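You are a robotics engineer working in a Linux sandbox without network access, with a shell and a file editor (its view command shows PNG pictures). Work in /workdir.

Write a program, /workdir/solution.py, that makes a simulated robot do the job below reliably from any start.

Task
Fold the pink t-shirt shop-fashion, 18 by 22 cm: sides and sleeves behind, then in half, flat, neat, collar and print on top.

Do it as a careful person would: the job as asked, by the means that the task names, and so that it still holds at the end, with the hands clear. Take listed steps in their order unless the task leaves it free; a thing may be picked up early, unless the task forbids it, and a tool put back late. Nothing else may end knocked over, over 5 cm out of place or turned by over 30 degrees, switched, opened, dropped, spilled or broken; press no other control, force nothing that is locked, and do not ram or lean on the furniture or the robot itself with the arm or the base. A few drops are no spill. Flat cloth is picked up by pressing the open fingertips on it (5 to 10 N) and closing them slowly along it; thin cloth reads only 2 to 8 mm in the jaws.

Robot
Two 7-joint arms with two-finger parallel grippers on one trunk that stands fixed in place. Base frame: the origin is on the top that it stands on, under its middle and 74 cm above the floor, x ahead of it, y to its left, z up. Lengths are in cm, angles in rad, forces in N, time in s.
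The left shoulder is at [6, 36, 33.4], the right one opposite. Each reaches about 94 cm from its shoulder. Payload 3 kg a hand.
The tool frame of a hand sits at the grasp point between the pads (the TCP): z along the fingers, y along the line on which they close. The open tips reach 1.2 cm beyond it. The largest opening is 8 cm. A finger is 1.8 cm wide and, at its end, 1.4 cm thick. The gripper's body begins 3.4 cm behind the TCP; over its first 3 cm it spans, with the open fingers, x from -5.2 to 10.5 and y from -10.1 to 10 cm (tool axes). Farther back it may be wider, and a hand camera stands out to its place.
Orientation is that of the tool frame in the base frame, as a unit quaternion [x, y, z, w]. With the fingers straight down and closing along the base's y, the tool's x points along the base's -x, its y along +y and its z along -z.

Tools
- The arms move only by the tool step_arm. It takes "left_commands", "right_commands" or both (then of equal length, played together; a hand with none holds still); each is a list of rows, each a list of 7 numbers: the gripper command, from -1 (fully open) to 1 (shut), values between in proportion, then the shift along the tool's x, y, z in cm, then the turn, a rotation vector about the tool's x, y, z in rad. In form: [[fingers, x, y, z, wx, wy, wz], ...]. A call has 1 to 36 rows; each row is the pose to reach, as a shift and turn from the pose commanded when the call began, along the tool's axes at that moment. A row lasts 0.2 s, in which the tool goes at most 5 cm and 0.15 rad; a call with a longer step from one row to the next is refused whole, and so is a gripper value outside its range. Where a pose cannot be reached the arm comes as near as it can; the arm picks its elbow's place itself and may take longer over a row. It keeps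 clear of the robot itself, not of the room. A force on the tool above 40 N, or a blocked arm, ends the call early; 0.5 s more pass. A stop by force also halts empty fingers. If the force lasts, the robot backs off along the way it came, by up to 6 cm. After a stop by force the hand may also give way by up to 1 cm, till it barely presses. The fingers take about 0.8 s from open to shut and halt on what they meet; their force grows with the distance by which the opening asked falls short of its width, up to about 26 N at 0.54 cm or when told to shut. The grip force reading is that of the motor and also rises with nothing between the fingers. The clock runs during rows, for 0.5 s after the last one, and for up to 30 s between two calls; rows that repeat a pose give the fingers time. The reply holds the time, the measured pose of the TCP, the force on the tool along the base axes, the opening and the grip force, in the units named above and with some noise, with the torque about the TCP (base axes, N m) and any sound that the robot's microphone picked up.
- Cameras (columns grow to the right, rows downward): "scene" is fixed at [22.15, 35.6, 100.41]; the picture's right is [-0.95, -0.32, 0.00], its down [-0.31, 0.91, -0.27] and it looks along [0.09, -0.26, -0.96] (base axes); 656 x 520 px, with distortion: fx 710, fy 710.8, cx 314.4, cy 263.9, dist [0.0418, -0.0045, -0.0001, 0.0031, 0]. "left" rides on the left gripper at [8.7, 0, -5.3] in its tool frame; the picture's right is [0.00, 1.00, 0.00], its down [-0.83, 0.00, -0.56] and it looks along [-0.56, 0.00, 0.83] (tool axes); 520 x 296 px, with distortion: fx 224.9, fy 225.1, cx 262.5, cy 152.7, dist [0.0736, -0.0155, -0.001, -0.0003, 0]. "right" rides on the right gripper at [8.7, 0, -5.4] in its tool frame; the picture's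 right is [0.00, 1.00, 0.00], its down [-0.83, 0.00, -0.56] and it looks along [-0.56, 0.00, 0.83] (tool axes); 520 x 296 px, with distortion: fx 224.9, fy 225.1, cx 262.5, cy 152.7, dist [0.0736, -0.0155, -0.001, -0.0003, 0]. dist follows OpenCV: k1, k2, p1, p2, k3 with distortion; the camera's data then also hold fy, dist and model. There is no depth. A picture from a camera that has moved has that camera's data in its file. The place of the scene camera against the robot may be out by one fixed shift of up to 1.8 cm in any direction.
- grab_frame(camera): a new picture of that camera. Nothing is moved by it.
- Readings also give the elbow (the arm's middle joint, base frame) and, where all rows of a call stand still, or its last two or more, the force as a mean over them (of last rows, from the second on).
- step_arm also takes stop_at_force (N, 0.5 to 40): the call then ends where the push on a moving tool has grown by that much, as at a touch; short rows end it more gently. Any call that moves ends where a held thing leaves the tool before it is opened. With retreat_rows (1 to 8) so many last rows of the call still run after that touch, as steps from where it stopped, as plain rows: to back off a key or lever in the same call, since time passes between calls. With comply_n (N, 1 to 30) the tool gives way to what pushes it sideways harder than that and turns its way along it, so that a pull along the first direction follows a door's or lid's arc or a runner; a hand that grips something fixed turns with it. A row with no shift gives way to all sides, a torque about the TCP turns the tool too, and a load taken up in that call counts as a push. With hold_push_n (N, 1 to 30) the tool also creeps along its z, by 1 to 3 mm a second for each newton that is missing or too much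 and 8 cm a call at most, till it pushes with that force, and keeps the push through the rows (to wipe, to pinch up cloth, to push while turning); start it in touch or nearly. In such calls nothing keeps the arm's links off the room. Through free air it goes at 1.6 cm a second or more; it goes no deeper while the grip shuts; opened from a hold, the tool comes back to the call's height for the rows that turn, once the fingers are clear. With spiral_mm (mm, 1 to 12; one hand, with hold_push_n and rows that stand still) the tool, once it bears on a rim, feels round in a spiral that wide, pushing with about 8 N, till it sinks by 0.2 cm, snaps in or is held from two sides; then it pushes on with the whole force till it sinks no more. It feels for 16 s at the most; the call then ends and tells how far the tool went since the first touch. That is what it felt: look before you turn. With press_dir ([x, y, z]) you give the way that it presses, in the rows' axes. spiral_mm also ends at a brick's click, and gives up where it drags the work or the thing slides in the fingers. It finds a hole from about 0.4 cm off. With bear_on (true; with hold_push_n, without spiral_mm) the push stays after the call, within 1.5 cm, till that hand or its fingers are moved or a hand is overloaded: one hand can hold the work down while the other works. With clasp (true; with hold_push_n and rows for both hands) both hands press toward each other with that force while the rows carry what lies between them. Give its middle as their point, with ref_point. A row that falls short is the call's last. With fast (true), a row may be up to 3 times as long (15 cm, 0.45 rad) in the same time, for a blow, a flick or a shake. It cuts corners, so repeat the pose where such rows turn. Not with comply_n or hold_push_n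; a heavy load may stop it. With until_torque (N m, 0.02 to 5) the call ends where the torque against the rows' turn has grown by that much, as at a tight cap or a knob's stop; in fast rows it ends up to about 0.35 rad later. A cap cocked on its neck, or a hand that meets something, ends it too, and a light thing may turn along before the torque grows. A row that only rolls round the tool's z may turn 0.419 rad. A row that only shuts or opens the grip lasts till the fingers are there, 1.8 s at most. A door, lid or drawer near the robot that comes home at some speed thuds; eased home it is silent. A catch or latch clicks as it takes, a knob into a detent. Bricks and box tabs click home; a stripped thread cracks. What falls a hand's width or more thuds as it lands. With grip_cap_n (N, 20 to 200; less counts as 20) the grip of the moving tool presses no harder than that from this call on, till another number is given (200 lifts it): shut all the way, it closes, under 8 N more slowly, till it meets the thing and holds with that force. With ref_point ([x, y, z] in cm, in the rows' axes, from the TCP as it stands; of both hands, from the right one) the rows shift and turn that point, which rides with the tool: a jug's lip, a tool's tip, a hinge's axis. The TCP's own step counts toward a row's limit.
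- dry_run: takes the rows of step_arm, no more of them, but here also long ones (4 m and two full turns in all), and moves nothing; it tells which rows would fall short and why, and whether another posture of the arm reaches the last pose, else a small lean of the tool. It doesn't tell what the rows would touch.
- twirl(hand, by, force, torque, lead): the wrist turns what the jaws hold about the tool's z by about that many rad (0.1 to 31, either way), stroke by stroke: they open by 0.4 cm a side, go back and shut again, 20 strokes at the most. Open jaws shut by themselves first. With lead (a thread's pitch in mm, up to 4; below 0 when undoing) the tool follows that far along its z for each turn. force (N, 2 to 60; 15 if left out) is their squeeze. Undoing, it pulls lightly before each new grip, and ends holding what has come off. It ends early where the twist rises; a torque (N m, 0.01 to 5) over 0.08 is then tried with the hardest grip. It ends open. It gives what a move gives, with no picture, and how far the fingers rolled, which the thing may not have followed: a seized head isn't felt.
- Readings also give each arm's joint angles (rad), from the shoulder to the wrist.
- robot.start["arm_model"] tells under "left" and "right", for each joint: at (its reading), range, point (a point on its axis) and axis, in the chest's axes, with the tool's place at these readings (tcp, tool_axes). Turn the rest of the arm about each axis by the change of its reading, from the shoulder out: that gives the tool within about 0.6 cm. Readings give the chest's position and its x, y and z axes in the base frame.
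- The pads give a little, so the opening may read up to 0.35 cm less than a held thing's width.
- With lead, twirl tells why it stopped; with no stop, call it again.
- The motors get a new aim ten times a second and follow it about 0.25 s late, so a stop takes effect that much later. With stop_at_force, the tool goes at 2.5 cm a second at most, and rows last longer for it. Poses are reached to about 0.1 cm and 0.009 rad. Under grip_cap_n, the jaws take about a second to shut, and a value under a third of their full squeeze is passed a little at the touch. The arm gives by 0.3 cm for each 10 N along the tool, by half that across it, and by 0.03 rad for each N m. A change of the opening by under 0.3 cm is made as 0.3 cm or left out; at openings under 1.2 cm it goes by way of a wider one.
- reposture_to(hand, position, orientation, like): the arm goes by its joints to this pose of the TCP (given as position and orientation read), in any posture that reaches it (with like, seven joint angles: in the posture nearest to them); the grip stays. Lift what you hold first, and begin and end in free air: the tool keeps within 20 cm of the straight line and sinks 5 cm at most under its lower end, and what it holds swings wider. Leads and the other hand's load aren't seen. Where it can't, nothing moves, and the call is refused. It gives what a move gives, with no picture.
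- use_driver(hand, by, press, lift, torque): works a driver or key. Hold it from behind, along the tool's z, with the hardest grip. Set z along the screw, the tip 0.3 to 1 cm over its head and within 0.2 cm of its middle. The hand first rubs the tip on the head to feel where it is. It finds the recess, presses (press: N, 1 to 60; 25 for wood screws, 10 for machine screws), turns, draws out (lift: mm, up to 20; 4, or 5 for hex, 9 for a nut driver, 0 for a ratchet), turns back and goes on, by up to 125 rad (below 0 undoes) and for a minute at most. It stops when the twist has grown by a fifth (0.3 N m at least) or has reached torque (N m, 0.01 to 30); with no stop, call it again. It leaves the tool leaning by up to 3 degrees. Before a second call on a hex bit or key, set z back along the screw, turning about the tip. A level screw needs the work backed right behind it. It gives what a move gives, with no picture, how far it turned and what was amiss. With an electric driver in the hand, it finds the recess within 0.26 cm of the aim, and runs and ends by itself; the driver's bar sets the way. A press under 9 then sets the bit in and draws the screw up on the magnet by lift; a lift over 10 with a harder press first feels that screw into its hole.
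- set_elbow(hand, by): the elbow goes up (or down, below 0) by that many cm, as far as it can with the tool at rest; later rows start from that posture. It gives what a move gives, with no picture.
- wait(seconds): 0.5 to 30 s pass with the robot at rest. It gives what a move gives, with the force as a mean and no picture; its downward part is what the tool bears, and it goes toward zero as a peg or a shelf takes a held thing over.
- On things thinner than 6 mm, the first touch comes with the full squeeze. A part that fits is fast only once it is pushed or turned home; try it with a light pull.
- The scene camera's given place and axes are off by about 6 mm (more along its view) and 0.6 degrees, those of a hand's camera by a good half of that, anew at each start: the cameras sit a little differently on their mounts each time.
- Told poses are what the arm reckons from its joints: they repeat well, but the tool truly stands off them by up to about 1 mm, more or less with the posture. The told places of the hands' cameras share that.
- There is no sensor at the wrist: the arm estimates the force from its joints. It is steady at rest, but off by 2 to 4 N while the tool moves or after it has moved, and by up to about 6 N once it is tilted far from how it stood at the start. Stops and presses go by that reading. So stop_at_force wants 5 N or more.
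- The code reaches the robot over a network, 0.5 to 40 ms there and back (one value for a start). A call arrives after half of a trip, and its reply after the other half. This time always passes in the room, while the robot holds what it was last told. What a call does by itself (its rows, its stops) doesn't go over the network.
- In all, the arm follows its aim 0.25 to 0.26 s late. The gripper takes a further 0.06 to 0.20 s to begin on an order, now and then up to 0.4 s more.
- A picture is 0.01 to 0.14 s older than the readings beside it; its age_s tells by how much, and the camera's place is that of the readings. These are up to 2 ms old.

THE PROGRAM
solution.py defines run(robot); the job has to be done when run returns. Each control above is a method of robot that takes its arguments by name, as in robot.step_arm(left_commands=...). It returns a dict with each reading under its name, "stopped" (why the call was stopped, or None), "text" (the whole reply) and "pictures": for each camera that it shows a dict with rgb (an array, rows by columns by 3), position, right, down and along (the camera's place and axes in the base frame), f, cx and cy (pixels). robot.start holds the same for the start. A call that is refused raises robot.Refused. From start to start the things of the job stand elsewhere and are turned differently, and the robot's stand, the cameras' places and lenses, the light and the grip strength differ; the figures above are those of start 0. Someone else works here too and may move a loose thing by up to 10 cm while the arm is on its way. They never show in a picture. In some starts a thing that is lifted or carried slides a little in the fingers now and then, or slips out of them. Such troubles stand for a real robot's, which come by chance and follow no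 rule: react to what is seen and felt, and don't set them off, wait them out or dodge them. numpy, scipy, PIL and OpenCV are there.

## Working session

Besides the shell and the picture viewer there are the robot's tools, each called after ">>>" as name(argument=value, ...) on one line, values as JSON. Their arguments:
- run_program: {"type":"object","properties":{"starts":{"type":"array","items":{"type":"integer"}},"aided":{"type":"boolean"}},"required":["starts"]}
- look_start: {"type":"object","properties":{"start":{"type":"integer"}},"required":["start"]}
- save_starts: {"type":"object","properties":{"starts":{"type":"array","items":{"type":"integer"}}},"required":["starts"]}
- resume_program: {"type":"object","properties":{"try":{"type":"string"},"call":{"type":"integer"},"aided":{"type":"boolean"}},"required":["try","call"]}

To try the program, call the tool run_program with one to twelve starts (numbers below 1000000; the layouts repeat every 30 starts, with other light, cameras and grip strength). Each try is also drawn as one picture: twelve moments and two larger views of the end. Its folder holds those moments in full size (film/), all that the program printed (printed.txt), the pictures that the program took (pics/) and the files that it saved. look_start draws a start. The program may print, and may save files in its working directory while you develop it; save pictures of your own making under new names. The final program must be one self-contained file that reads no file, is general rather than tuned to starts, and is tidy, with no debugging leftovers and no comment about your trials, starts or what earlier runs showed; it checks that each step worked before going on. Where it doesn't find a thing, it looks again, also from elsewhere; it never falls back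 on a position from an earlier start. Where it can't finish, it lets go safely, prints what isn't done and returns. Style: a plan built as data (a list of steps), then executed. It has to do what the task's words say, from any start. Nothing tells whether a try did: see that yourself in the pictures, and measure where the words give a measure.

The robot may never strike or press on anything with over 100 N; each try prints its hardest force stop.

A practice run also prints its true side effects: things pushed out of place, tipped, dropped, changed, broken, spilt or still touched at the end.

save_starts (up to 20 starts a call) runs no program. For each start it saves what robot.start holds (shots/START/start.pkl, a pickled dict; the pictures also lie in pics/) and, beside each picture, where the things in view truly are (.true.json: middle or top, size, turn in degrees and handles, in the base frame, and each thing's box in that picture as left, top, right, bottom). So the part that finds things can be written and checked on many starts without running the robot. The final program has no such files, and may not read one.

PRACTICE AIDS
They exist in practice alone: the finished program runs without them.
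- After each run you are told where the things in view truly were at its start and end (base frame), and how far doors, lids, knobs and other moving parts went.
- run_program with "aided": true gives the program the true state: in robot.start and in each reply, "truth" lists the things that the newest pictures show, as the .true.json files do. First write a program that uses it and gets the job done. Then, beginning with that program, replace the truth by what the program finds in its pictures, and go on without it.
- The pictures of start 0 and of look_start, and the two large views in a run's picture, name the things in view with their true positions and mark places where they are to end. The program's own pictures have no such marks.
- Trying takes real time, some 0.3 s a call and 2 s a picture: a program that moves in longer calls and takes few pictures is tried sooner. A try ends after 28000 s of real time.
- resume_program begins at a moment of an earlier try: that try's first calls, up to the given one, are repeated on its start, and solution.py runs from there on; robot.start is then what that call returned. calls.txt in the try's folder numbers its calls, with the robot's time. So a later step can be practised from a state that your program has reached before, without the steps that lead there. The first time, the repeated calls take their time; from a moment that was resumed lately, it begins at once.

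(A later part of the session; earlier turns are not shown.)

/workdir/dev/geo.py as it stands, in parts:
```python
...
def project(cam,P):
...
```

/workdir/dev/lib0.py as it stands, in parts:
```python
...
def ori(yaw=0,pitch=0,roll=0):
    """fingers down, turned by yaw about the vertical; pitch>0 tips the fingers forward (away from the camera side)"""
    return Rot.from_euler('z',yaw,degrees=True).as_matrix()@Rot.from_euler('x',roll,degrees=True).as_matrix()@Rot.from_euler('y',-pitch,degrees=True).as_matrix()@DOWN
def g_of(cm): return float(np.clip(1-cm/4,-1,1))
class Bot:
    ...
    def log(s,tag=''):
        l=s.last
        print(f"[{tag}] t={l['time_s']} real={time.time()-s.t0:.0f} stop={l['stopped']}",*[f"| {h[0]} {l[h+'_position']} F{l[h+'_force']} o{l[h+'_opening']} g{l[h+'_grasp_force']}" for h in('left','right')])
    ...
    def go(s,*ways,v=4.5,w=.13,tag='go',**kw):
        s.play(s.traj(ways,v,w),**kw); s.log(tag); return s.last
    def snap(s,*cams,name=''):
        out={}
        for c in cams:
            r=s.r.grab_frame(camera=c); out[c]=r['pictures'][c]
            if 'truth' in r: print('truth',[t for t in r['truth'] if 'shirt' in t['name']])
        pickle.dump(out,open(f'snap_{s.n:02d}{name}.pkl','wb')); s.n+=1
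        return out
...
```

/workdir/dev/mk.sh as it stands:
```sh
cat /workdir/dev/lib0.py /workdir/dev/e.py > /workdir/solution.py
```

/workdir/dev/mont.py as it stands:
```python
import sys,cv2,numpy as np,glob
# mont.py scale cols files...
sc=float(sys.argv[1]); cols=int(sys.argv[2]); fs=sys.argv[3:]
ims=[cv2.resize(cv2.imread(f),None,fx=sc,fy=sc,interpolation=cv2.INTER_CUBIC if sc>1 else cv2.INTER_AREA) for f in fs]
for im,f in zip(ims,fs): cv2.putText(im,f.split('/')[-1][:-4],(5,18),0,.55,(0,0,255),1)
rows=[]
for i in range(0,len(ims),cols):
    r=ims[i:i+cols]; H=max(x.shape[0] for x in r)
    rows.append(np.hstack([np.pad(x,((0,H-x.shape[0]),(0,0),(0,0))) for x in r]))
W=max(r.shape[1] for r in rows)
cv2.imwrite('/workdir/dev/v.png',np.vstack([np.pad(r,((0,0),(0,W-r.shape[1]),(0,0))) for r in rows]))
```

View /workdir/dev/v.png

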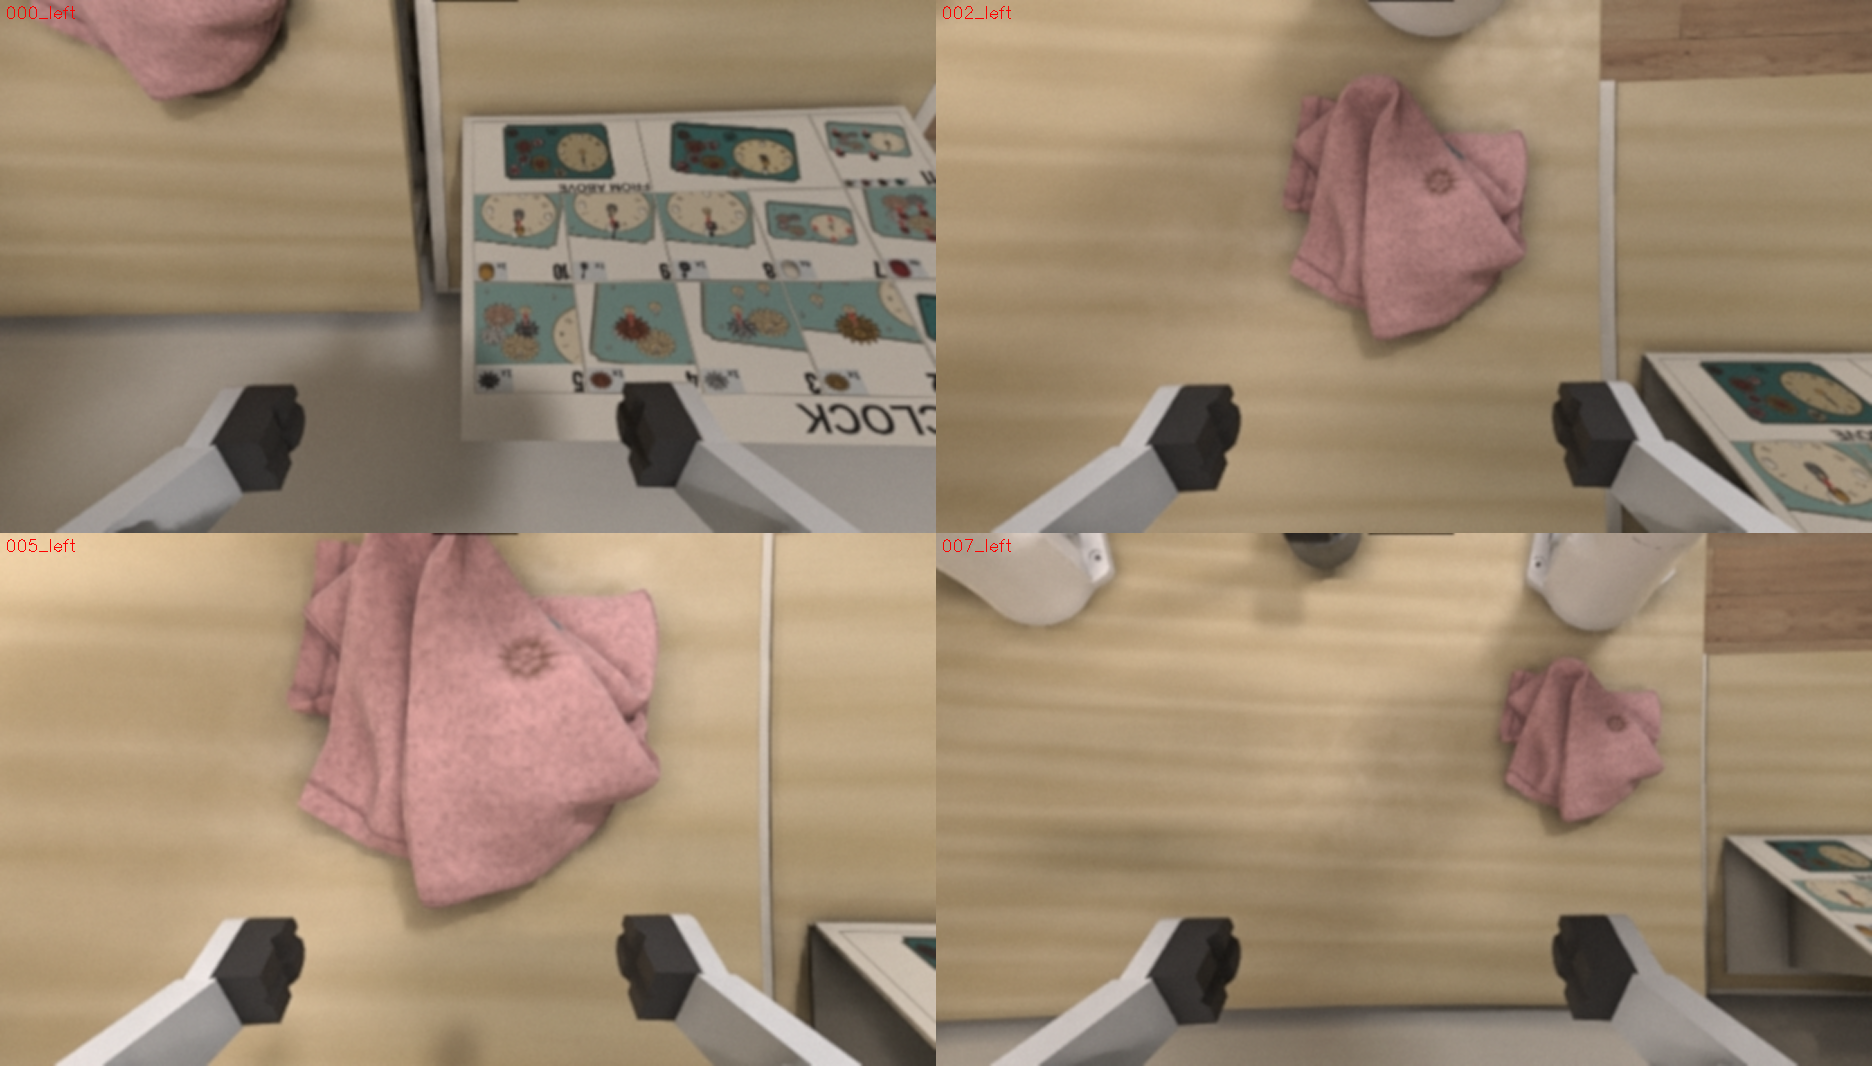

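```bash
cd /workdir; cat >> dev/lib0.py <<'E'
    def pinch(s,pts,op=4.,push=7,z0=5,n=8):
        """pts: hand->(xy,R)"""
        s.go({h:([*xy[:2],z0],R,g_of(op)) for h,(xy,R) in pts.items()},tag='above')
        for h,(xy,R) in pts.items():
            s.go({h:([*xy[:2],0.5],R),'v':1.},stop_at_force=6,tag='touch')
        s.go({**{h:(None,None,None) for h in pts},'n':2},{**{h:(None,None,1.) for h in pts},'n':n},{**{h:(None,None,1.) for h in pts},'n':3},hold_push_n=push,tag='shut')
    def sidelook(s,cam,target,up=(0,0,1)):
        a=np.array(target,float)-cam; a/=np.linalg.norm(a)
        r=np.cross(a,up); r/=np.linalg.norm(r); d=np.cross(a,r)
        R=np.array([r,d,a]).T@np.array([[0,1,0],[-.8265,0,-.5629],[-.5629,0,.8265]])
        return np.array(cam,float)-R@np.array([8.7,0,-5.3]),R
E
cat > dev/e.py <<'E'
def run(robot):
    b=Bot(robot)
    b.go({'left':([35,56,40],ori()),'right':([35,10,30],ori(60))})
    b.go({'right':([20,26.5,12],ori(90))})
    b.pinch({'right':([20.5,26.0],ori(90))},op=3)
    print(b.last['text'])
    b.snap('right')
    b.go({'right':([22,22,12],ori(90))},v=3)
    b.snap('right','scene')
    b.go({'right':([35,5,40],ori(45))},{'right':([38,0,68],ori(0))},v=4)
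    b.go({'left':([38,45,35],ori(90,0))})
    b.go({'left':b.sidelook([38,48,40],[38,0,36],up=(0,0,-1))})
    b.snap('left','right','scene')
E
sh dev/mk.sh
```

```text
(no output)
```

>>> run_program(starts=[0], aided=true)

```text
start 0: the program ran to its end; ended at 21 s after 15 calls; force stops 0; side effects: none; picture: runs/005_start0/film.png
truly, at the start (base frame, cm): pink t-shirt middle [28.0, 33.8, 2.2], its own corners (two of the hem, then the upper outer ends) [[31.8, 29.7, 0.3], [27.3, 34.0, 0.2], [32.9, 38.8, 0.1], [18.4, 26.1, 0.2]], the middle of its top edge [23.3, 37.1, 0.2], 22% lying open; gear clock leaflet middle [50.3, 76.5, 9.3], turned -90.0 degrees
truly, at the end (base frame, cm): pink t-shirt middle [28.0, 33.8, 2.2], its own corners (two of the hem, then the upper outer ends) [[31.8, 29.7, 0.3], [27.3, 34.0, 0.2], [32.9, 38.8, 0.1], [18.4, 26.1, 0.2]], the middle of its top edge [23.3, 37.1, 0.2], 22% lying open
f: [0.0, -0.349]
chest position: [-0.0, 0.01, 33.41]
chest axes: [[1.0, 0.0, 0.0], [0.0, 1.0, 0.0], [0.0, 0.0, 1.0]]
truth [{'name': 'pink t-shirt', 'centre': [28.0, 33.8, 2.2], 'corners': [[18.6, 24.9, 0.6], [33.0, 23.8, 1.5], [37.0, 37.0, 1.7], [21.8, 43.0, 1.1]], 'top_z': 6.5, 'own_corners': [[31.8, 29.7, 0.3], [27.3, 34.0, 0.2], [32.9, 38.8, 0.1], [18.4, 26.1, 0.2]], 'lies_open': 0.22, 'neck': [23.3, 37.1, 0.2]}]
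[go] t=8.7 real=9 stop=None | l [35.0, 55.94, 40.03] F[-0.2, -0.8, -0.4] o8.01 g0.1 | r [21.95, 21.97, 12.06] F[-0.9, 0.2, 1.0] o0.0 g20.7
truth [{'name': 'pink t-shirt', 'centre': [28.0, 33.8, 2.2], 'corners': [[18.6, 24.9, 0.6], [33.0, 23.8, 1.5], [37.0, 37.0, 1.7], [21.8, 43.0, 1.1]], 'top_z': 6.5, 'own_corners': [[31.8, 29.7, 0.3], [27.3, 34.0, 0.2], [32.9, 38.8, 0.1], [18.4, 26.1, 0.2]], 'lies_open': 0.22, 'neck': [23.3, 37.1, 0.2]}]
truth [{'name': 'pink t-shirt', 'centre': [28.0, 33.8, 2.2], 'corners': [[18.6, 24.9, 0.6], [33.0, 23.8, 1.5], [37.0, 37.0, 1.7], [21.8, 43.0, 1.1]], 'top_z': 6.5, 'own_corners': [[31.8, 29.7, 0.3], [27.3, 34.0, 0.2], [32.9, 38.8, 0.1], [18.4, 26.1, 0.2]], 'lies_open': 0.22, 'neck': [23.3, 37.1, 0.2]}]
[go] t=12.8 real=13 stop=None | l [35.01, 55.93, 40.04] F[0.0, -0.8, -0.4] o8.01 g0.0 | r [38.05, 0.28, 68.06] F[-0.9, 0.1, 1.2] o0.0 g21.0
[go] t=15.9 real=15 stop=None | l [38.02, 45.01, 34.99] F[0.7, -0.2, -0.2] o8.01 g0.1 | r [38.02, 0.3, 68.05] F[-0.9, -0.1, 1.3] o0.0 g20.6
[go] t=20.9 real=20 stop=None | l [37.95, 39.45, 42.15] F[0.5, -4.0, -3.4] o8.01 g0.1 | r [38.02, 0.3, 68.06] F[-1.6, -0.4, 1.5] o0.0 g20.2
truth [{'name': 'pink t-shirt', 'centre': [28.0, 33.8, 2.2], 'corners': [[18.6, 24.9, 0.6], [33.0, 23.8, 1.5], [37.0, 37.0, 1.7], [21.8, 43.0, 1.1]], 'top_z': 6.5, 'own_corners': [[31.8, 29.7, 0.3], [27.3, 34.0, 0.2], [32.9, 38.8, 0.1], [18.4, 26.1, 0.2]], 'lies_open': 0.22, 'neck': [23.3, 37.1, 0.2]}]
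truth [{'name': 'pink t-shirt', 'centre': [28.0, 33.8, 2.2], 'corners': [[18.6, 24.9, 0.6], [33.0, 23.8, 1.5], [37.0, 37.0, 1.7], [21.8, 43.0, 1.1]], 'top_z': 6.5, 'own_corners': [[31.8, 29.7, 0.3], [27.3, 34.0, 0.2], [32.9, 38.8, 0.1], [18.4, 26.1, 0.2]], 'lies_open': 0.22, 'neck': [23.3, 37.1, 0.2]}]
truth [{'name': 'pink t-shirt', 'centre': [28.0, 33.8, 2.2], 'corners': [[18.6, 24.9, 0.6], [33.0, 23.8, 1.5], [37.0, 37.0, 1.7], [21.8, 43.0, 1.1]], 'top_z': 6.5, 'own_corners': [[31.8, 29.7, 0.3], [27.3, 34.0, 0.2], [32.9, 38.8, 0.1], [18.4, 26.1, 0.2]], 'lies_open': 0.22, 'neck': [23.3, 37.1, 0.2]}]
```

```bash
cd /workdir; grep -E '^\[' runs/005_start0/printed.txt; sed -i "s/if 'truth' in r: print('truth',.*/if 'truth' in r and c==cams[0]: print('truth',[(t['own_corners'],t['neck'],t['lies_open'],t['top_z']) for t in r['truth'] if 'shirt' in t['name']])/" dev/lib0.py; python3 dev/mont.py 1 3 $(ls runs/005_start0/pics/*.png | grep -v 000_)
```

```text
[go] t=2.4 real=2 stop=None | l [34.99, 55.93, 40.05] F[-0.1, -0.6, -0.4] o8.01 g0.1 | r [34.93, 9.95, 30.0] F[0.2, 0.3, 0.8] o8.01 g0.0
[go] t=5.1 real=4 stop=None | l [34.99, 55.95, 40.04] F[-0.3, -0.7, -0.3] o8.01 g0.1 | r [20.68, 26.01, 12.67] F[-1.2, -0.8, -0.4] o8.01 g0.0
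[above] t=5.8 real=6 stop=None | l [35.0, 55.94, 40.04] F[-0.3, -0.7, -0.4] o8.01 g0.1 | r [20.59, 25.95, 11.82] F[-0.3, 0.2, 1.1] o5.5 g0.1
[touch] t=7.0 real=7 stop=None | l [35.0, 55.94, 40.04] F[-0.2, -0.7, -0.5] o8.01 g0.1 | r [20.6, 25.95, 11.81] F[-0.6, 0.0, 1.1] o2.99 g0.0
[shut] t=7.8 real=7 stop=None | l [35.0, 55.94, 40.04] F[-0.3, -0.7, -0.4] o8.01 g0.0 | r [20.61, 25.96, 11.72] F[-0.6, 0.8, 1.3] o2.99 g0.1
[go] t=8.7 real=9 stop=None | l [35.0, 55.94, 40.03] F[-0.2, -0.8, -0.4] o8.01 g0.1 | r [21.95, 21.97, 12.06] F[-0.9, 0.2, 1.0] o0.0 g20.7
[go] t=12.8 real=13 stop=None | l [35.01, 55.93, 40.04] F[0.0, -0.8, -0.4] o8.01 g0.0 | r [38.05, 0.28, 68.06] F[-0.9, 0.1, 1.2] o0.0 g21.0
[go] t=15.9 real=15 stop=None | l [38.02, 45.01, 34.99] F[0.7, -0.2, -0.2] o8.01 g0.1 | r [38.02, 0.3, 68.05] F[-0.9, -0.1, 1.3] o0.0 g20.6
[go] t=20.9 real=20 stop=None | l [37.95, 39.45, 42.15] F[0.5, -4.0, -3.4] o8.01 g0.1 | r [38.02, 0.3, 68.06] F[-1.6, -0.4, 1.5] o0.0 g20.2
```

View /workdir/dev/v.png

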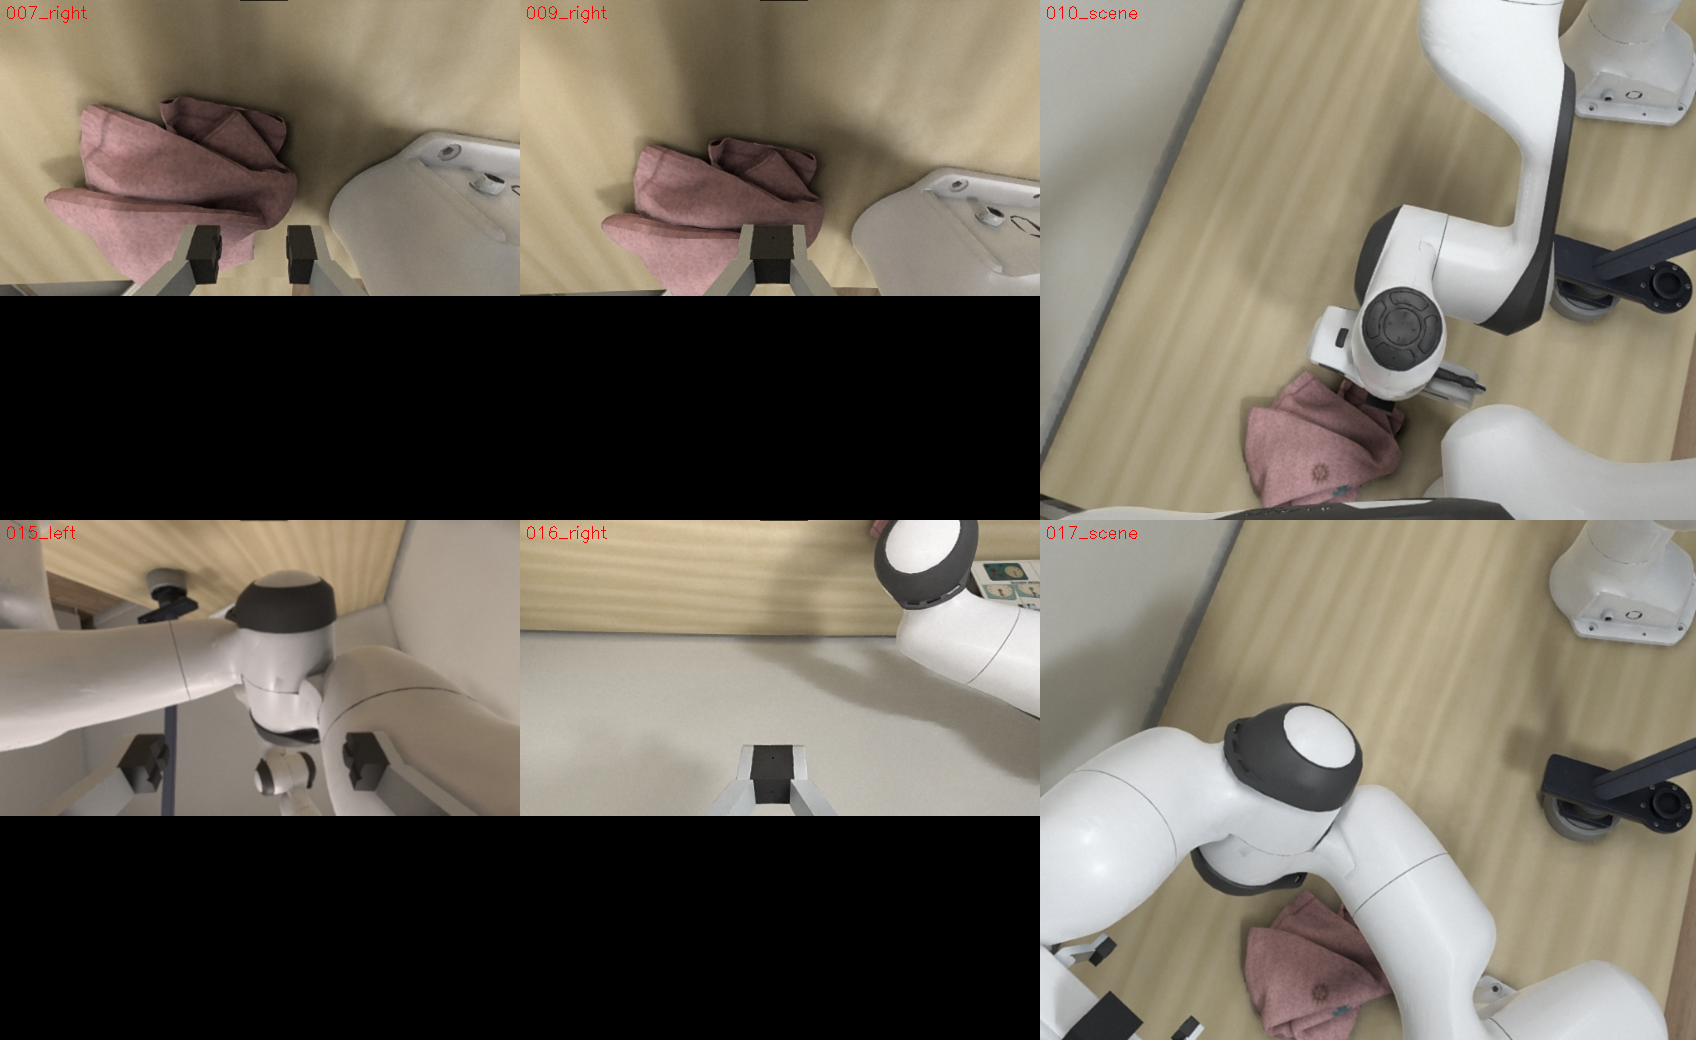

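```bash
cd /workdir; grep -A25 'shut' runs/005_start0/printed.txt | head -30 | cut -c1-250; cat > dev/e.py <<'E'
def run(robot):
    b=Bot(robot)
    b.go({'right':([35,-30,35],ori()),'left':([34,28,20],ori(0))})
    b.pinch({'left':([33.0,26.0],ori(0))},op=3,z0=8)
    print(b.last['text'])
    b.snap('left')
    b.go({'left':([35,22,12],ori(0))},v=3)
    b.snap('left','scene')
    b.go({'left':([38,10,40],ori(0))},{'left':([38,10,62],ori(0))},v=4)
    b.go({'right':([38,-30,30],ori(90))},{'right':b.sidelook([38,-35,35],[38,10,33],up=(0,0,-1))})
    b.snap('right','left','scene')
E
sh dev/mk.sh
```

```text
[shut] t=7.8 real=7 stop=None | l [35.0, 55.94, 40.04] F[-0.3, -0.7, -0.4] o8.01 g0.0 | r [20.61, 25.96, 11.72] F[-0.6, 0.8, 1.3] o2.99 g0.1
time_s: 7.8
left_position: [35.0, 55.94, 40.04]
left_orientation: [0.001, 1.0, 0.0, 0.001]
left_force: [-0.3, -0.7, -0.4]
left_moment: [0.16, 0.06, -0.08]
left_opening: 8.01
left_grasp_force: 0.0
left_joint angles: [-0.557, -0.66, -0.038, 2.51, -0.023, 1.29, -0.581]
left_elbow: [-5.11, 29.49, 63.41]
right_position: [20.61, 25.96, 11.72]
right_orientation: [-0.701, 0.713, -0.002, 0.001]
right_force: [-0.6, 0.8, 1.3]
right_moment: [0.1, -0.08, 0.01]
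right_opening: 2.99
right_grasp_force: 0.1
right_joint angles: [0.789, 0.651, 0.597, 1.859, -0.506, 0.789, 0.103]
right_elbow: [20.01, -15.31, 54.39]
right hand out of reach, approached as far as the arm can: row 1 (row 1: the arm would meet the robot's body; short by 0.0 cm and 0.0 rad)
right joints allow a turn about the tool's z of: [0.0, -0.349]
chest position: [-0.0, 0.01, 33.41]
chest axes: [[1.0, 0.0, 0.0], [0.0, 1.0, 0.0], [0.0, 0.0, 1.0]]
truth [{'name': 'pink t-shirt', 'centre': [28.0, 33.8, 2.2], 'corners': [[18.6, 24.9, 0.6], [33.0, 23.8, 1.5], [37.0, 37.0, 1.7], [21.8, 43.0, 1.1]], 'top_z': 6.5, 'own_corners': [[31.8, 29.7, 0.3], [27.3, 34.0, 0.2], [32.9, 38.8, 0.1], [18.4, 26.1, 
[go] t=8.7 real=9 stop=None | l [35.0, 55.94, 40.03] F[-0.2, -0.8, -0.4] o8.01 g0.1 | r [21.95, 21.97, 12.06] F[-0.9, 0.2, 1.0] o0.0 g20.7
truth [{'name': 'pink t-shirt', 'centre': [28.0, 33.8, 2.2], 'corners': [[18.6, 24.9, 0.6], [33.0, 23.8, 1.5], [37.0, 37.0, 1.7], [21.8, 43.0, 1.1]], 'top_z': 6.5, 'own_corners': [[31.8, 29.7, 0.3], [27.3, 34.0, 0.2], [32.9, 38.8, 0.1], [18.4, 26.1, 
truth [{'name': 'pink t-shirt', 'centre': [28.0, 33.8, 2.2], 'corners': [[18.6, 24.9, 0.6], [33.0, 23.8, 1.5], [37.0, 37.0, 1.7], [21.8, 43.0, 1.1]], 'top_z': 6.5, 'own_corners': [[31.8, 29.7, 0.3], [27.3, 34.0, 0.2], [32.9, 38.8, 0.1], [18.4, 26.1, 
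```

>>> run_program(starts=[0], aided=true)

```text
start 0: the program ran to its end; ended at 25 s after 13 calls; force stops 0; side effects: pink tee is still touched; picture: runs/006_start0/film.png
truly, at the start (base frame, cm): pink t-shirt middle [28.0, 33.8, 2.2], its own corners (two of the hem, then the upper outer ends) [[31.8, 29.7, 0.3], [27.3, 34.0, 0.2], [32.9, 38.8, 0.1], [18.4, 26.1, 0.2]], the middle of its top edge [23.3, 37.1, 0.2], 22% lying open; gear clock leaflet middle [50.3, 76.5, 9.3], turned -90.0 degrees
truly, at the end (base frame, cm): pink t-shirt middle [37.8, 10.3, 32.9], its own corners (two of the hem, then the upper outer ends) [[37.9, 8.5, 48.3], [37.9, 7.9, 43.5], [42.3, 16.0, 20.5], [38.5, 5.0, 21.7]], the middle of its top edge [34.4, 9.8, 16.1], 15% lying open
[go] t=3.1 real=2 stop=None | l [34.05, 28.05, 20.01] F[-0.5, 0.6, -0.7] o8.01 g0.1 | r [35.06, -30.02, 35.04] F[-0.7, 0.9, 0.5] o8.01 g0.1
[above] t=5.1 real=4 stop=None | l [32.92, 25.86, 8.03] F[-0.9, -0.5, -0.2] o3.01 g0.0 | r [35.13, -30.0, 35.06] F[-1.1, 0.5, 1.4] o8.01 g0.2
[touch] t=9.6 real=16 stop=stopped in row 8 (left hand): the force on the tool changed by as much as was asked; the commanded pose now lies on the row's line, as far along as the tool got | l [32.95, 26.03, 1.76] F[-0.8, -0.3, 3.6] o3.01 g0.1 | r [35.12, -30.01, 35.06] F[-1.0, 0.4, 1.5] o8.01 g0.1
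[shut] t=14.5 real=42 stop=None | l [33.01, 26.09, 1.68] F[-0.3, -0.3, 7.0] o0.2 g25.9 | r [35.12, -30.01, 35.06] F[-1.1, 0.3, 1.6] o8.01 g0.0
time_s: 14.5
left_position: [33.01, 26.09, 1.68]
left_orientation: [0.0, 1.0, -0.001, 0.001]
left_force: [-0.3, -0.3, 7.0]
left_mean force: [-0.17, 0.33, 6.67]
left_moment: [0.08, -0.03, -0.09]
left_opening: 0.2
left_grasp_force: 25.9
left_joint angles: [-1.419, -0.588, 2.201, 2.812, 1.66, 0.466, -0.798]
left_elbow: [9.3, 13.71, 57.0]
right_position: [35.12, -30.01, 35.06]
right_orientation: [0.0, 1.0, 0.0, 0.0]
right_force: [-1.1, 0.3, 1.6]
right_mean force: [-1.0, 0.39, 1.51]
right_moment: [0.11, -0.31, -0.01]
right_opening: 8.01
right_grasp_force: 0.0
right_joint angles: [0.384, -0.85, -0.157, 2.745, -0.124, 1.244, 0.319]
right_elbow: [-10.6, -44.1, 60.4]
left joints allow a turn about the tool's z of: [2.793, -2.793]
chest position: [-0.0, 0.01, 33.41]
chest axes: [[1.0, 0.0, 0.0001], [0.0, 1.0, 0.0001], [-0.0001, -0.0001, 1.0]]
truth [([[32.0, 29.2, 0.1], [27.3, 34.0, 0.2], [32.9, 38.8, 0.1], [18.4, 26.1, 0.2]], [23.3, 37.1, 0.2], 0.22, 6.6)]
[go] t=15.8 real=50 stop=None | l [34.93, 21.93, 11.83] F[0.2, 0.2, -0.9] o0.2 g26.0 | r [35.12, -29.99, 35.06] F[-1.5, 0.6, 1.8] o8.01 g0.1
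truth [([[35.9, 23.8, 1.8], [29.5, 30.6, 0.1], [33.0, 38.7, 0.1], [19.4, 24.7, 0.1]], [23.6, 36.7, 0.3], 0.24, 11.3)]
[go] t=19.4 real=70 stop=None | l [38.22, 10.03, 61.98] F[-0.7, -0.2, -0.8] o0.2 g26.2 | r [35.13, -30.01, 35.06] F[-1.4, 0.5, 2.1] o8.01 g0.0
[go] t=24.9 real=91 stop=None | l [38.22, 10.0, 61.96] F[-0.8, -0.1, -0.8] o0.2 g26.2 | r [37.87, -25.54, 38.72] F[2.8, 3.2, 0.6] o8.01 g0.0
truth [([[37.9, 8.5, 48.3], [37.8, 7.9, 43.5], [42.2, 16.1, 20.5], [38.4, 5.0, 21.7]], [34.3, 9.9, 16.1], 0.15, 61.4)]
```

```bash
cd /workdir; python3 dev/mont.py 1.2 3 $(ls runs/006_start0/pics/*.png | grep -v 000_)
```

```text
(no output)
```

View /workdir/dev/v.png

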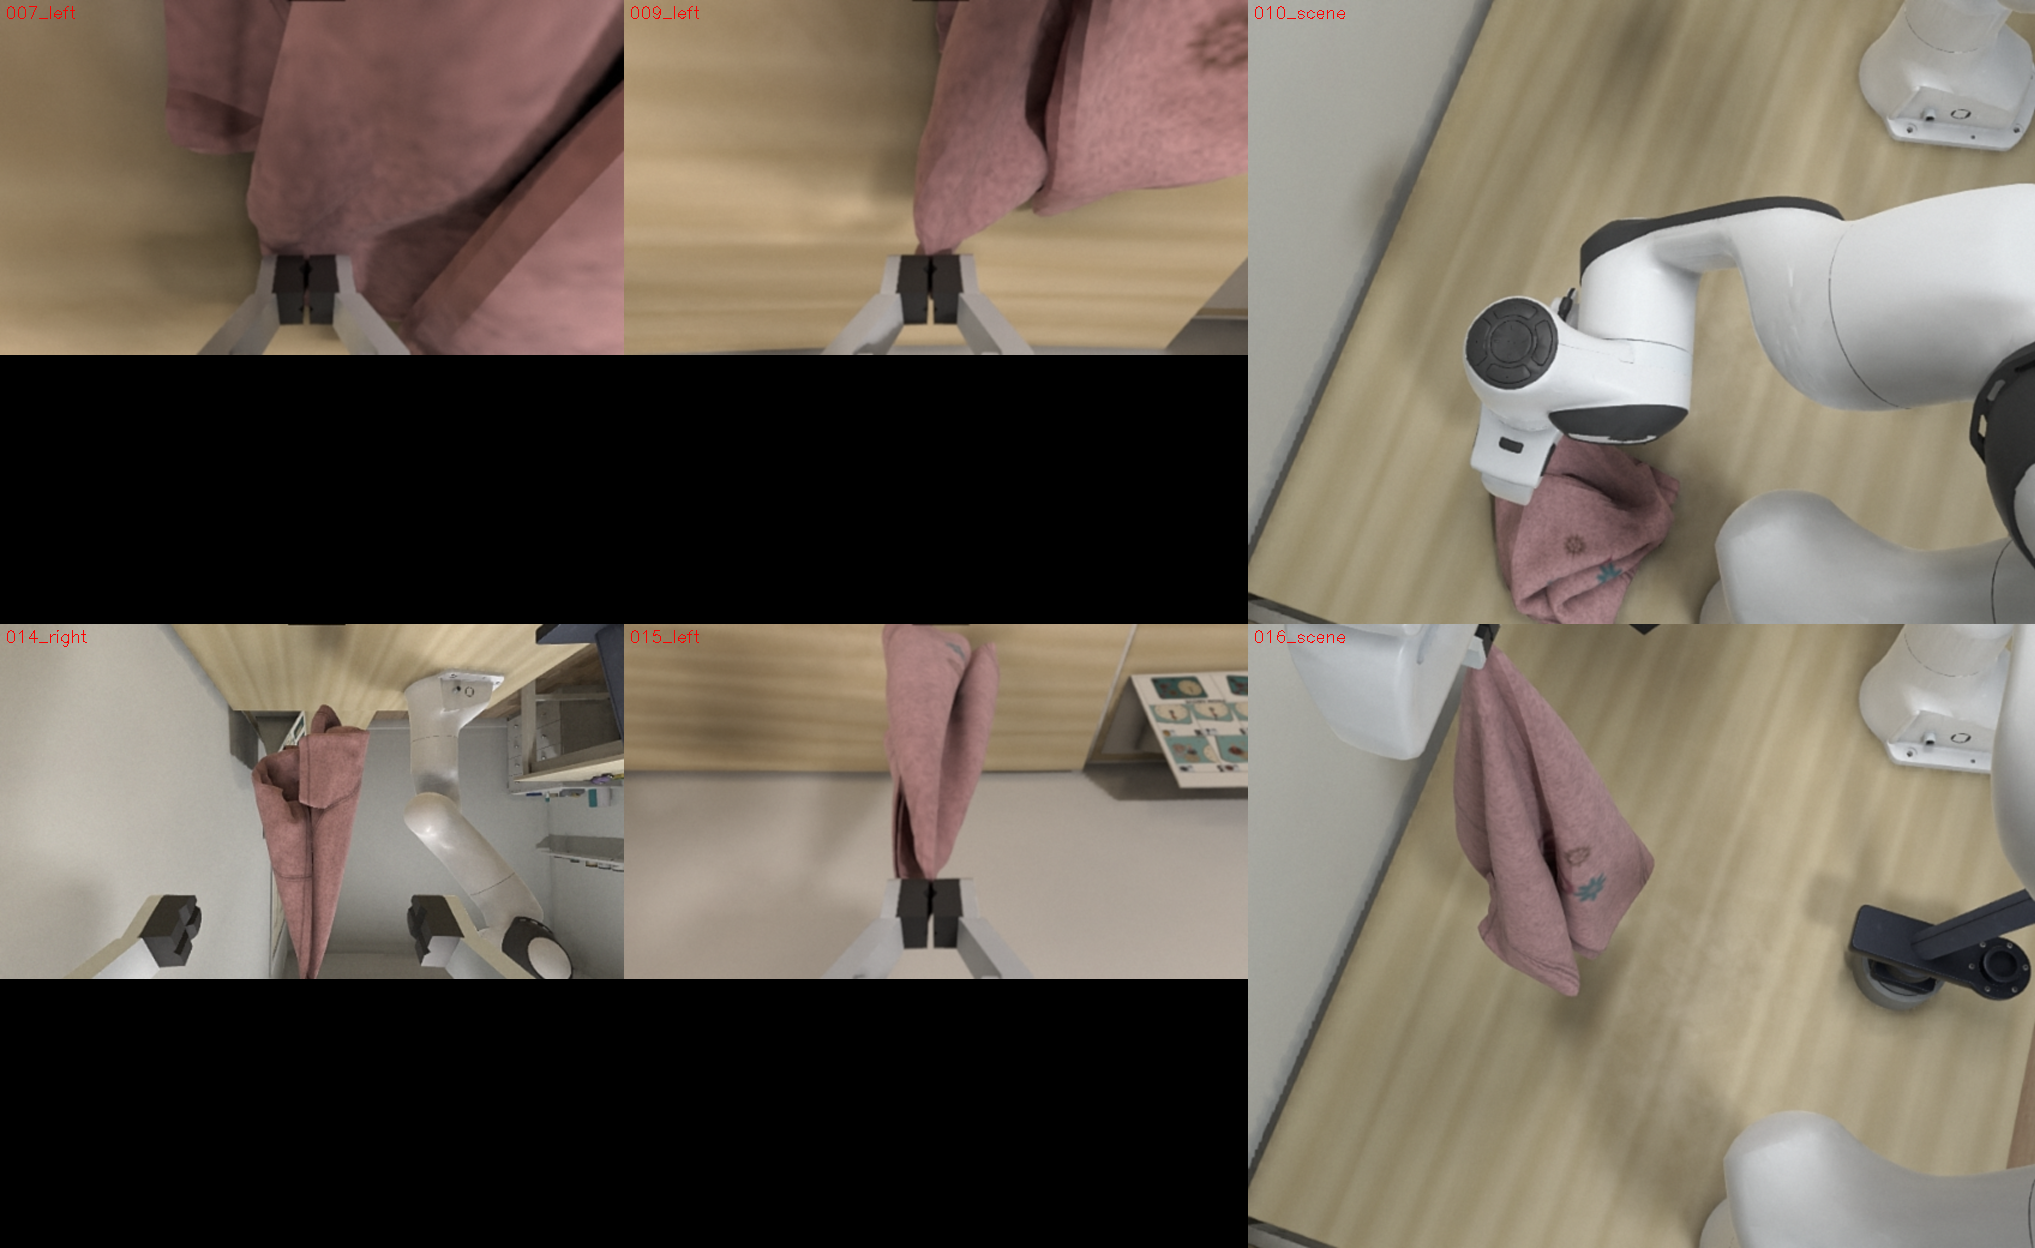

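View /workdir/runs/006_start0/film.png

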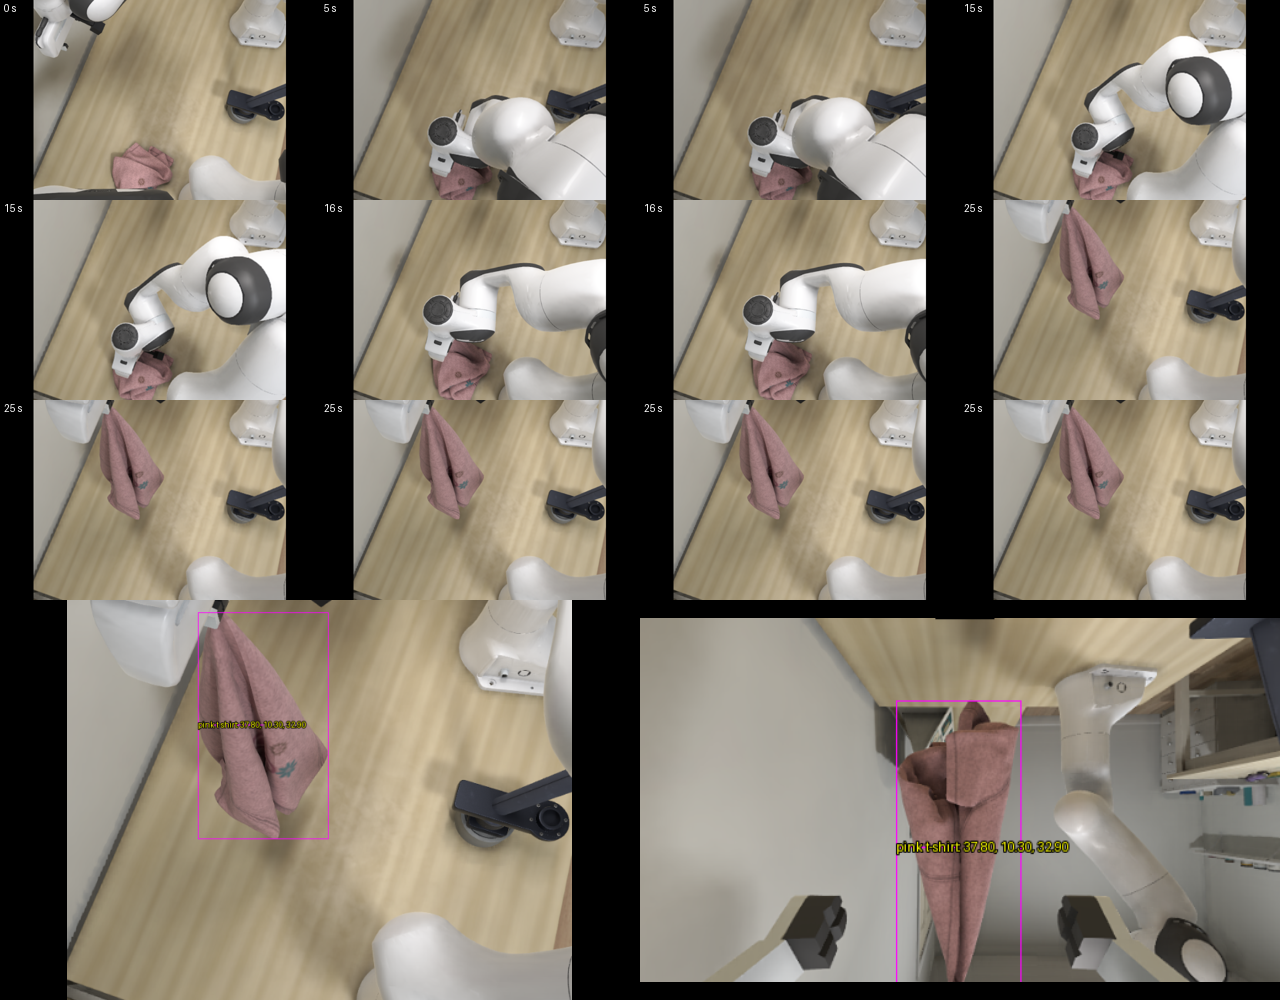

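```bash
cd /workdir/dev; cat > s3.py <<'E'
import pickle,json
from geo import *
pl=np.full((700,700,3),255,np.uint8)
for i in range(40):
    s=pickle.load(open(f'../shots/{i}/start.pkl','rb'))
    t=json.load(open(f'../shots/{i}/pics/000_scene.true.json'))['things'][0]
    for c in ('scene','left'):
        p=s['pictures'][c]; im=cv2.GaussianBlur(p['rgb'].astype(np.float32),(0,0),1.2)+4
        a=np.log(im[...,0]/im[...,1]); b=np.log(im[...,1]/im[...,2])
        def samp(pts):
            uv=project(p,pts); ok=(uv[:,0]>2)&(uv[:,1]>2)&(uv[:,0]<a.shape[1]-2)&(uv[:,1]<(a.shape[0]-2 if c=='scene' else 200))
            uv=uv[ok].astype(int); return a[uv[:,1],uv[:,0]],b[uv[:,1],uv[:,0]],im[uv[:,1],uv[:,0]]
        r=np.random.rand(300,3)*[8,8,0]-[4,4,0]
        sa,sb,sc=samp(np.array(t['centre'])+r+[2,0,1])
        ta,tb,tc=samp(np.random.rand(500,3)*[15,50,0]+[45,-10,0])
        if len(sa)>30 and len(ta)>30: print(i,c,np.round([np.median(sa),np.median(sb),np.median(ta),np.median(tb)],2),np.median(sc,0).round(),np.median(tc,0).round())
E
python3 s3.py
```

```text
0 scene [ 0.23 -0.01  0.07  0.22] [171. 135. 135.] [154. 143. 115.]
0 left [0.29 0.03 0.13 0.25] [175. 131. 127.] [157. 137. 107.]
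1 scene [0.29 0.01 0.12 0.21] [182. 137. 136.] [172. 153. 123.]
2 scene [0.25 0.   0.09 0.22] [193. 150. 150.] [166. 151. 121.]
2 left [ 0.21 -0.01  0.05  0.22] [191. 156. 157.] [170. 162. 130.]
3 scene [ 0.24 -0.03  0.08  0.18] [202. 160. 165.] [178. 163. 136.]
3 left [0.24 0.02 0.09 0.22] [227. 178. 175.] [201. 184. 146.]
4 scene [0.26 0.01 0.09 0.21] [142. 110. 109.] [141. 130. 104.]
4 left [ 0.24 -0.    0.08  0.23] [159. 125. 126.] [145. 134. 107.]
5 scene [0.24 0.   0.08 0.22] [195. 153. 152.] [179. 166. 133.]
6 scene [ 0.23 -0.02  0.07  0.19] [174. 139. 141.] [155. 145. 120.]
6 left [ 0.21 -0.    0.06  0.21] [218. 177. 179.] [201. 190. 155.]
7 scene [ 0.22 -0.01  0.06  0.21] [192. 154. 156.] [169. 159. 129.]
7 left [0.25 0.02 0.09 0.24] [170. 133. 131.] [157. 144. 112.]
8 scene [0.34 0.03 0.16 0.25] [179. 128. 125.] [167. 143. 111.]
8 left [0.29 0.01 0.14 0.24] [184. 138. 137.] [146. 127. 100.]
9 scene [ 0.22 -0.04  0.06  0.17] [156. 126. 131.] [136. 128. 108.]
9 left [ 0.17 -0.05  0.01  0.16] [178. 151. 159.] [159. 158. 133.]
11 scene [ 0.3  -0.01  0.14  0.21] [153. 112. 114.] [136. 119.  96.]
11 left [ 0.25 -0.03  0.09  0.19] [172. 134. 139.] [157. 144. 118.]
12 scene [0.27 0.02 0.12 0.24] [181. 138. 135.] [160. 143. 111.]
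12 left [ 0.25 -0.01  0.09  0.21] [180. 140. 142.] [163. 149. 120.]
13 scene [ 0.25 -0.04  0.09  0.16] [197. 154. 160.] [179. 163. 140.]
13 left [ 0.11 -0.11 -0.04  0.1 ] [180. 162. 180.] [161. 169. 154.]
14 scene [ 0.3  -0.01  0.04  0.  ] [161. 120. 121.] [161. 148. 141.]
15 scene [ 0.27 -0.01  0.11  0.21] [194. 148. 149.] [173. 156. 126.]
15 left [ 0.24 -0.01  0.09  0.2 ] [188. 147. 149.] [178. 163. 132.]
16 scene [0.25 0.04 0.13 0.25] [258. 199. 192.] [230. 200. 156.]
17 scene [ 0.26 -0.03  0.1   0.18] [181. 140. 144.] [141. 126. 105.]
17 left [ 0.26 -0.04  0.11  0.18] [172. 133. 138.] [145. 131. 108.]
18 scene [ 0.21 -0.03  0.04  0.17] [178. 145. 150.] [157. 150. 125.]
18 left [0.23 0.   0.07 0.23] [195. 155. 155.] [174. 162. 128.]
19 scene [ 0.26 -0.03  0.1   0.2 ] [163. 126. 129.] [149. 135. 110.]
19 left [0.29 0.01 0.14 0.25] [186. 139. 138.] [165. 144. 112.]
20 scene [ 0.22 -0.01  0.06  0.2 ] [186. 149. 151.] [168. 158. 129.]
21 scene [ 0.24 -0.01  0.08  0.21] [179. 141. 143.] [163. 150. 122.]
21 left [ 0.25 -0.01  0.1   0.22] [175. 137. 138.] [159. 144. 117.]
22 scene [0.29 0.03 0.14 0.26] [192. 144. 140.] [162. 140. 108.]
22 left [0.33 0.06 0.17 0.29] [188. 136. 128.] [167. 140. 104.]
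23 scene [ 0.2  -0.02  0.03  0.18] [177. 145. 149.] [170. 165. 137.]
23 left [0.3  0.03 0.12 0.24] [176. 131. 127.] [179. 158. 124.]
24 scene [0.26 0.02 0.11 0.24] [188. 145. 142.] [158. 142. 111.]
24 left [ 0.2  -0.02  0.04  0.19] [211. 173. 176.] [183. 175. 143.]
25 scene [0.34 0.03 0.16 0.23] [168. 120. 117.] [166. 142. 111.]
25 left [ 0.24 -0.03  0.1   0.21] [182. 143. 147.] [152. 137. 112.]
26 scene [0.27 0.05 0.11 0.26] [200. 152. 144.] [182. 164. 127.]
26 left [0.28 0.04 0.13 0.26] [200. 151. 146.] [172. 152. 117.]
27 scene [ 0.26 -0.01  0.09  0.22] [168. 130. 130.] [160. 146. 117.]
27 left [ 0.27 -0.01  0.1   0.21] [172. 131. 133.] [176. 159. 129.]
28 scene [0.29 0.02 0.12 0.23] [164. 123. 121.] [152. 137. 110.]
28 left [0.29 0.07 0.13 0.31] [189. 142. 132.] [163. 143. 105.]
29 scene [ 0.26 -0.04  0.11  0.18] [205. 158. 164.] [179. 161. 135.]
30 scene [0.3  0.07 0.13 0.29] [207. 154. 144.] [184. 161. 121.]
31 scene [0.28 0.04 0.12 0.27] [179. 135. 130.] [158. 140. 107.]
32 scene [0.26 0.01 0.1  0.22] [214. 165. 163.] [194. 176. 142.]
32 left [0.28 0.02 0.12 0.23] [187. 142. 139.] [177. 157. 124.]
33 scene [ 0.27 -0.01  0.05  0.07] [179. 137. 138.] [174. 161. 137.]
33 left [0.27 0.   0.12 0.23] [188. 142. 142.] [165. 146. 117.]
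34 scene [ 0.25 -0.05  0.07  0.12] [184. 144. 151.] [158. 147. 127.]
35 scene [0.43 0.12 0.27 0.33] [228. 148. 131.] [212. 163. 118.]
36 scene [ 0.23 -0.    0.08  0.22] [185. 146. 146.] [164. 152. 123.]
36 left [0.26 0.01 0.1  0.24] [204. 158. 157.] [185. 165. 131.]
37 scene [0.23 0.   0.07 0.2 ] [184. 145. 145.] [175. 162. 132.]
37 left [0.25 0.   0.09 0.22] [183. 142. 141.] [171. 155. 124.]
38 scene [ 0.23 -0.04  0.05  0.18] [142. 113. 117.] [148. 142. 118.]
39 scene [0.29 0.03 0.13 0.24] [219. 165. 160.] [194. 170. 135.]
39 left [0.3  0.05 0.16 0.26] [234. 173. 164.] [205. 175. 135.]
```

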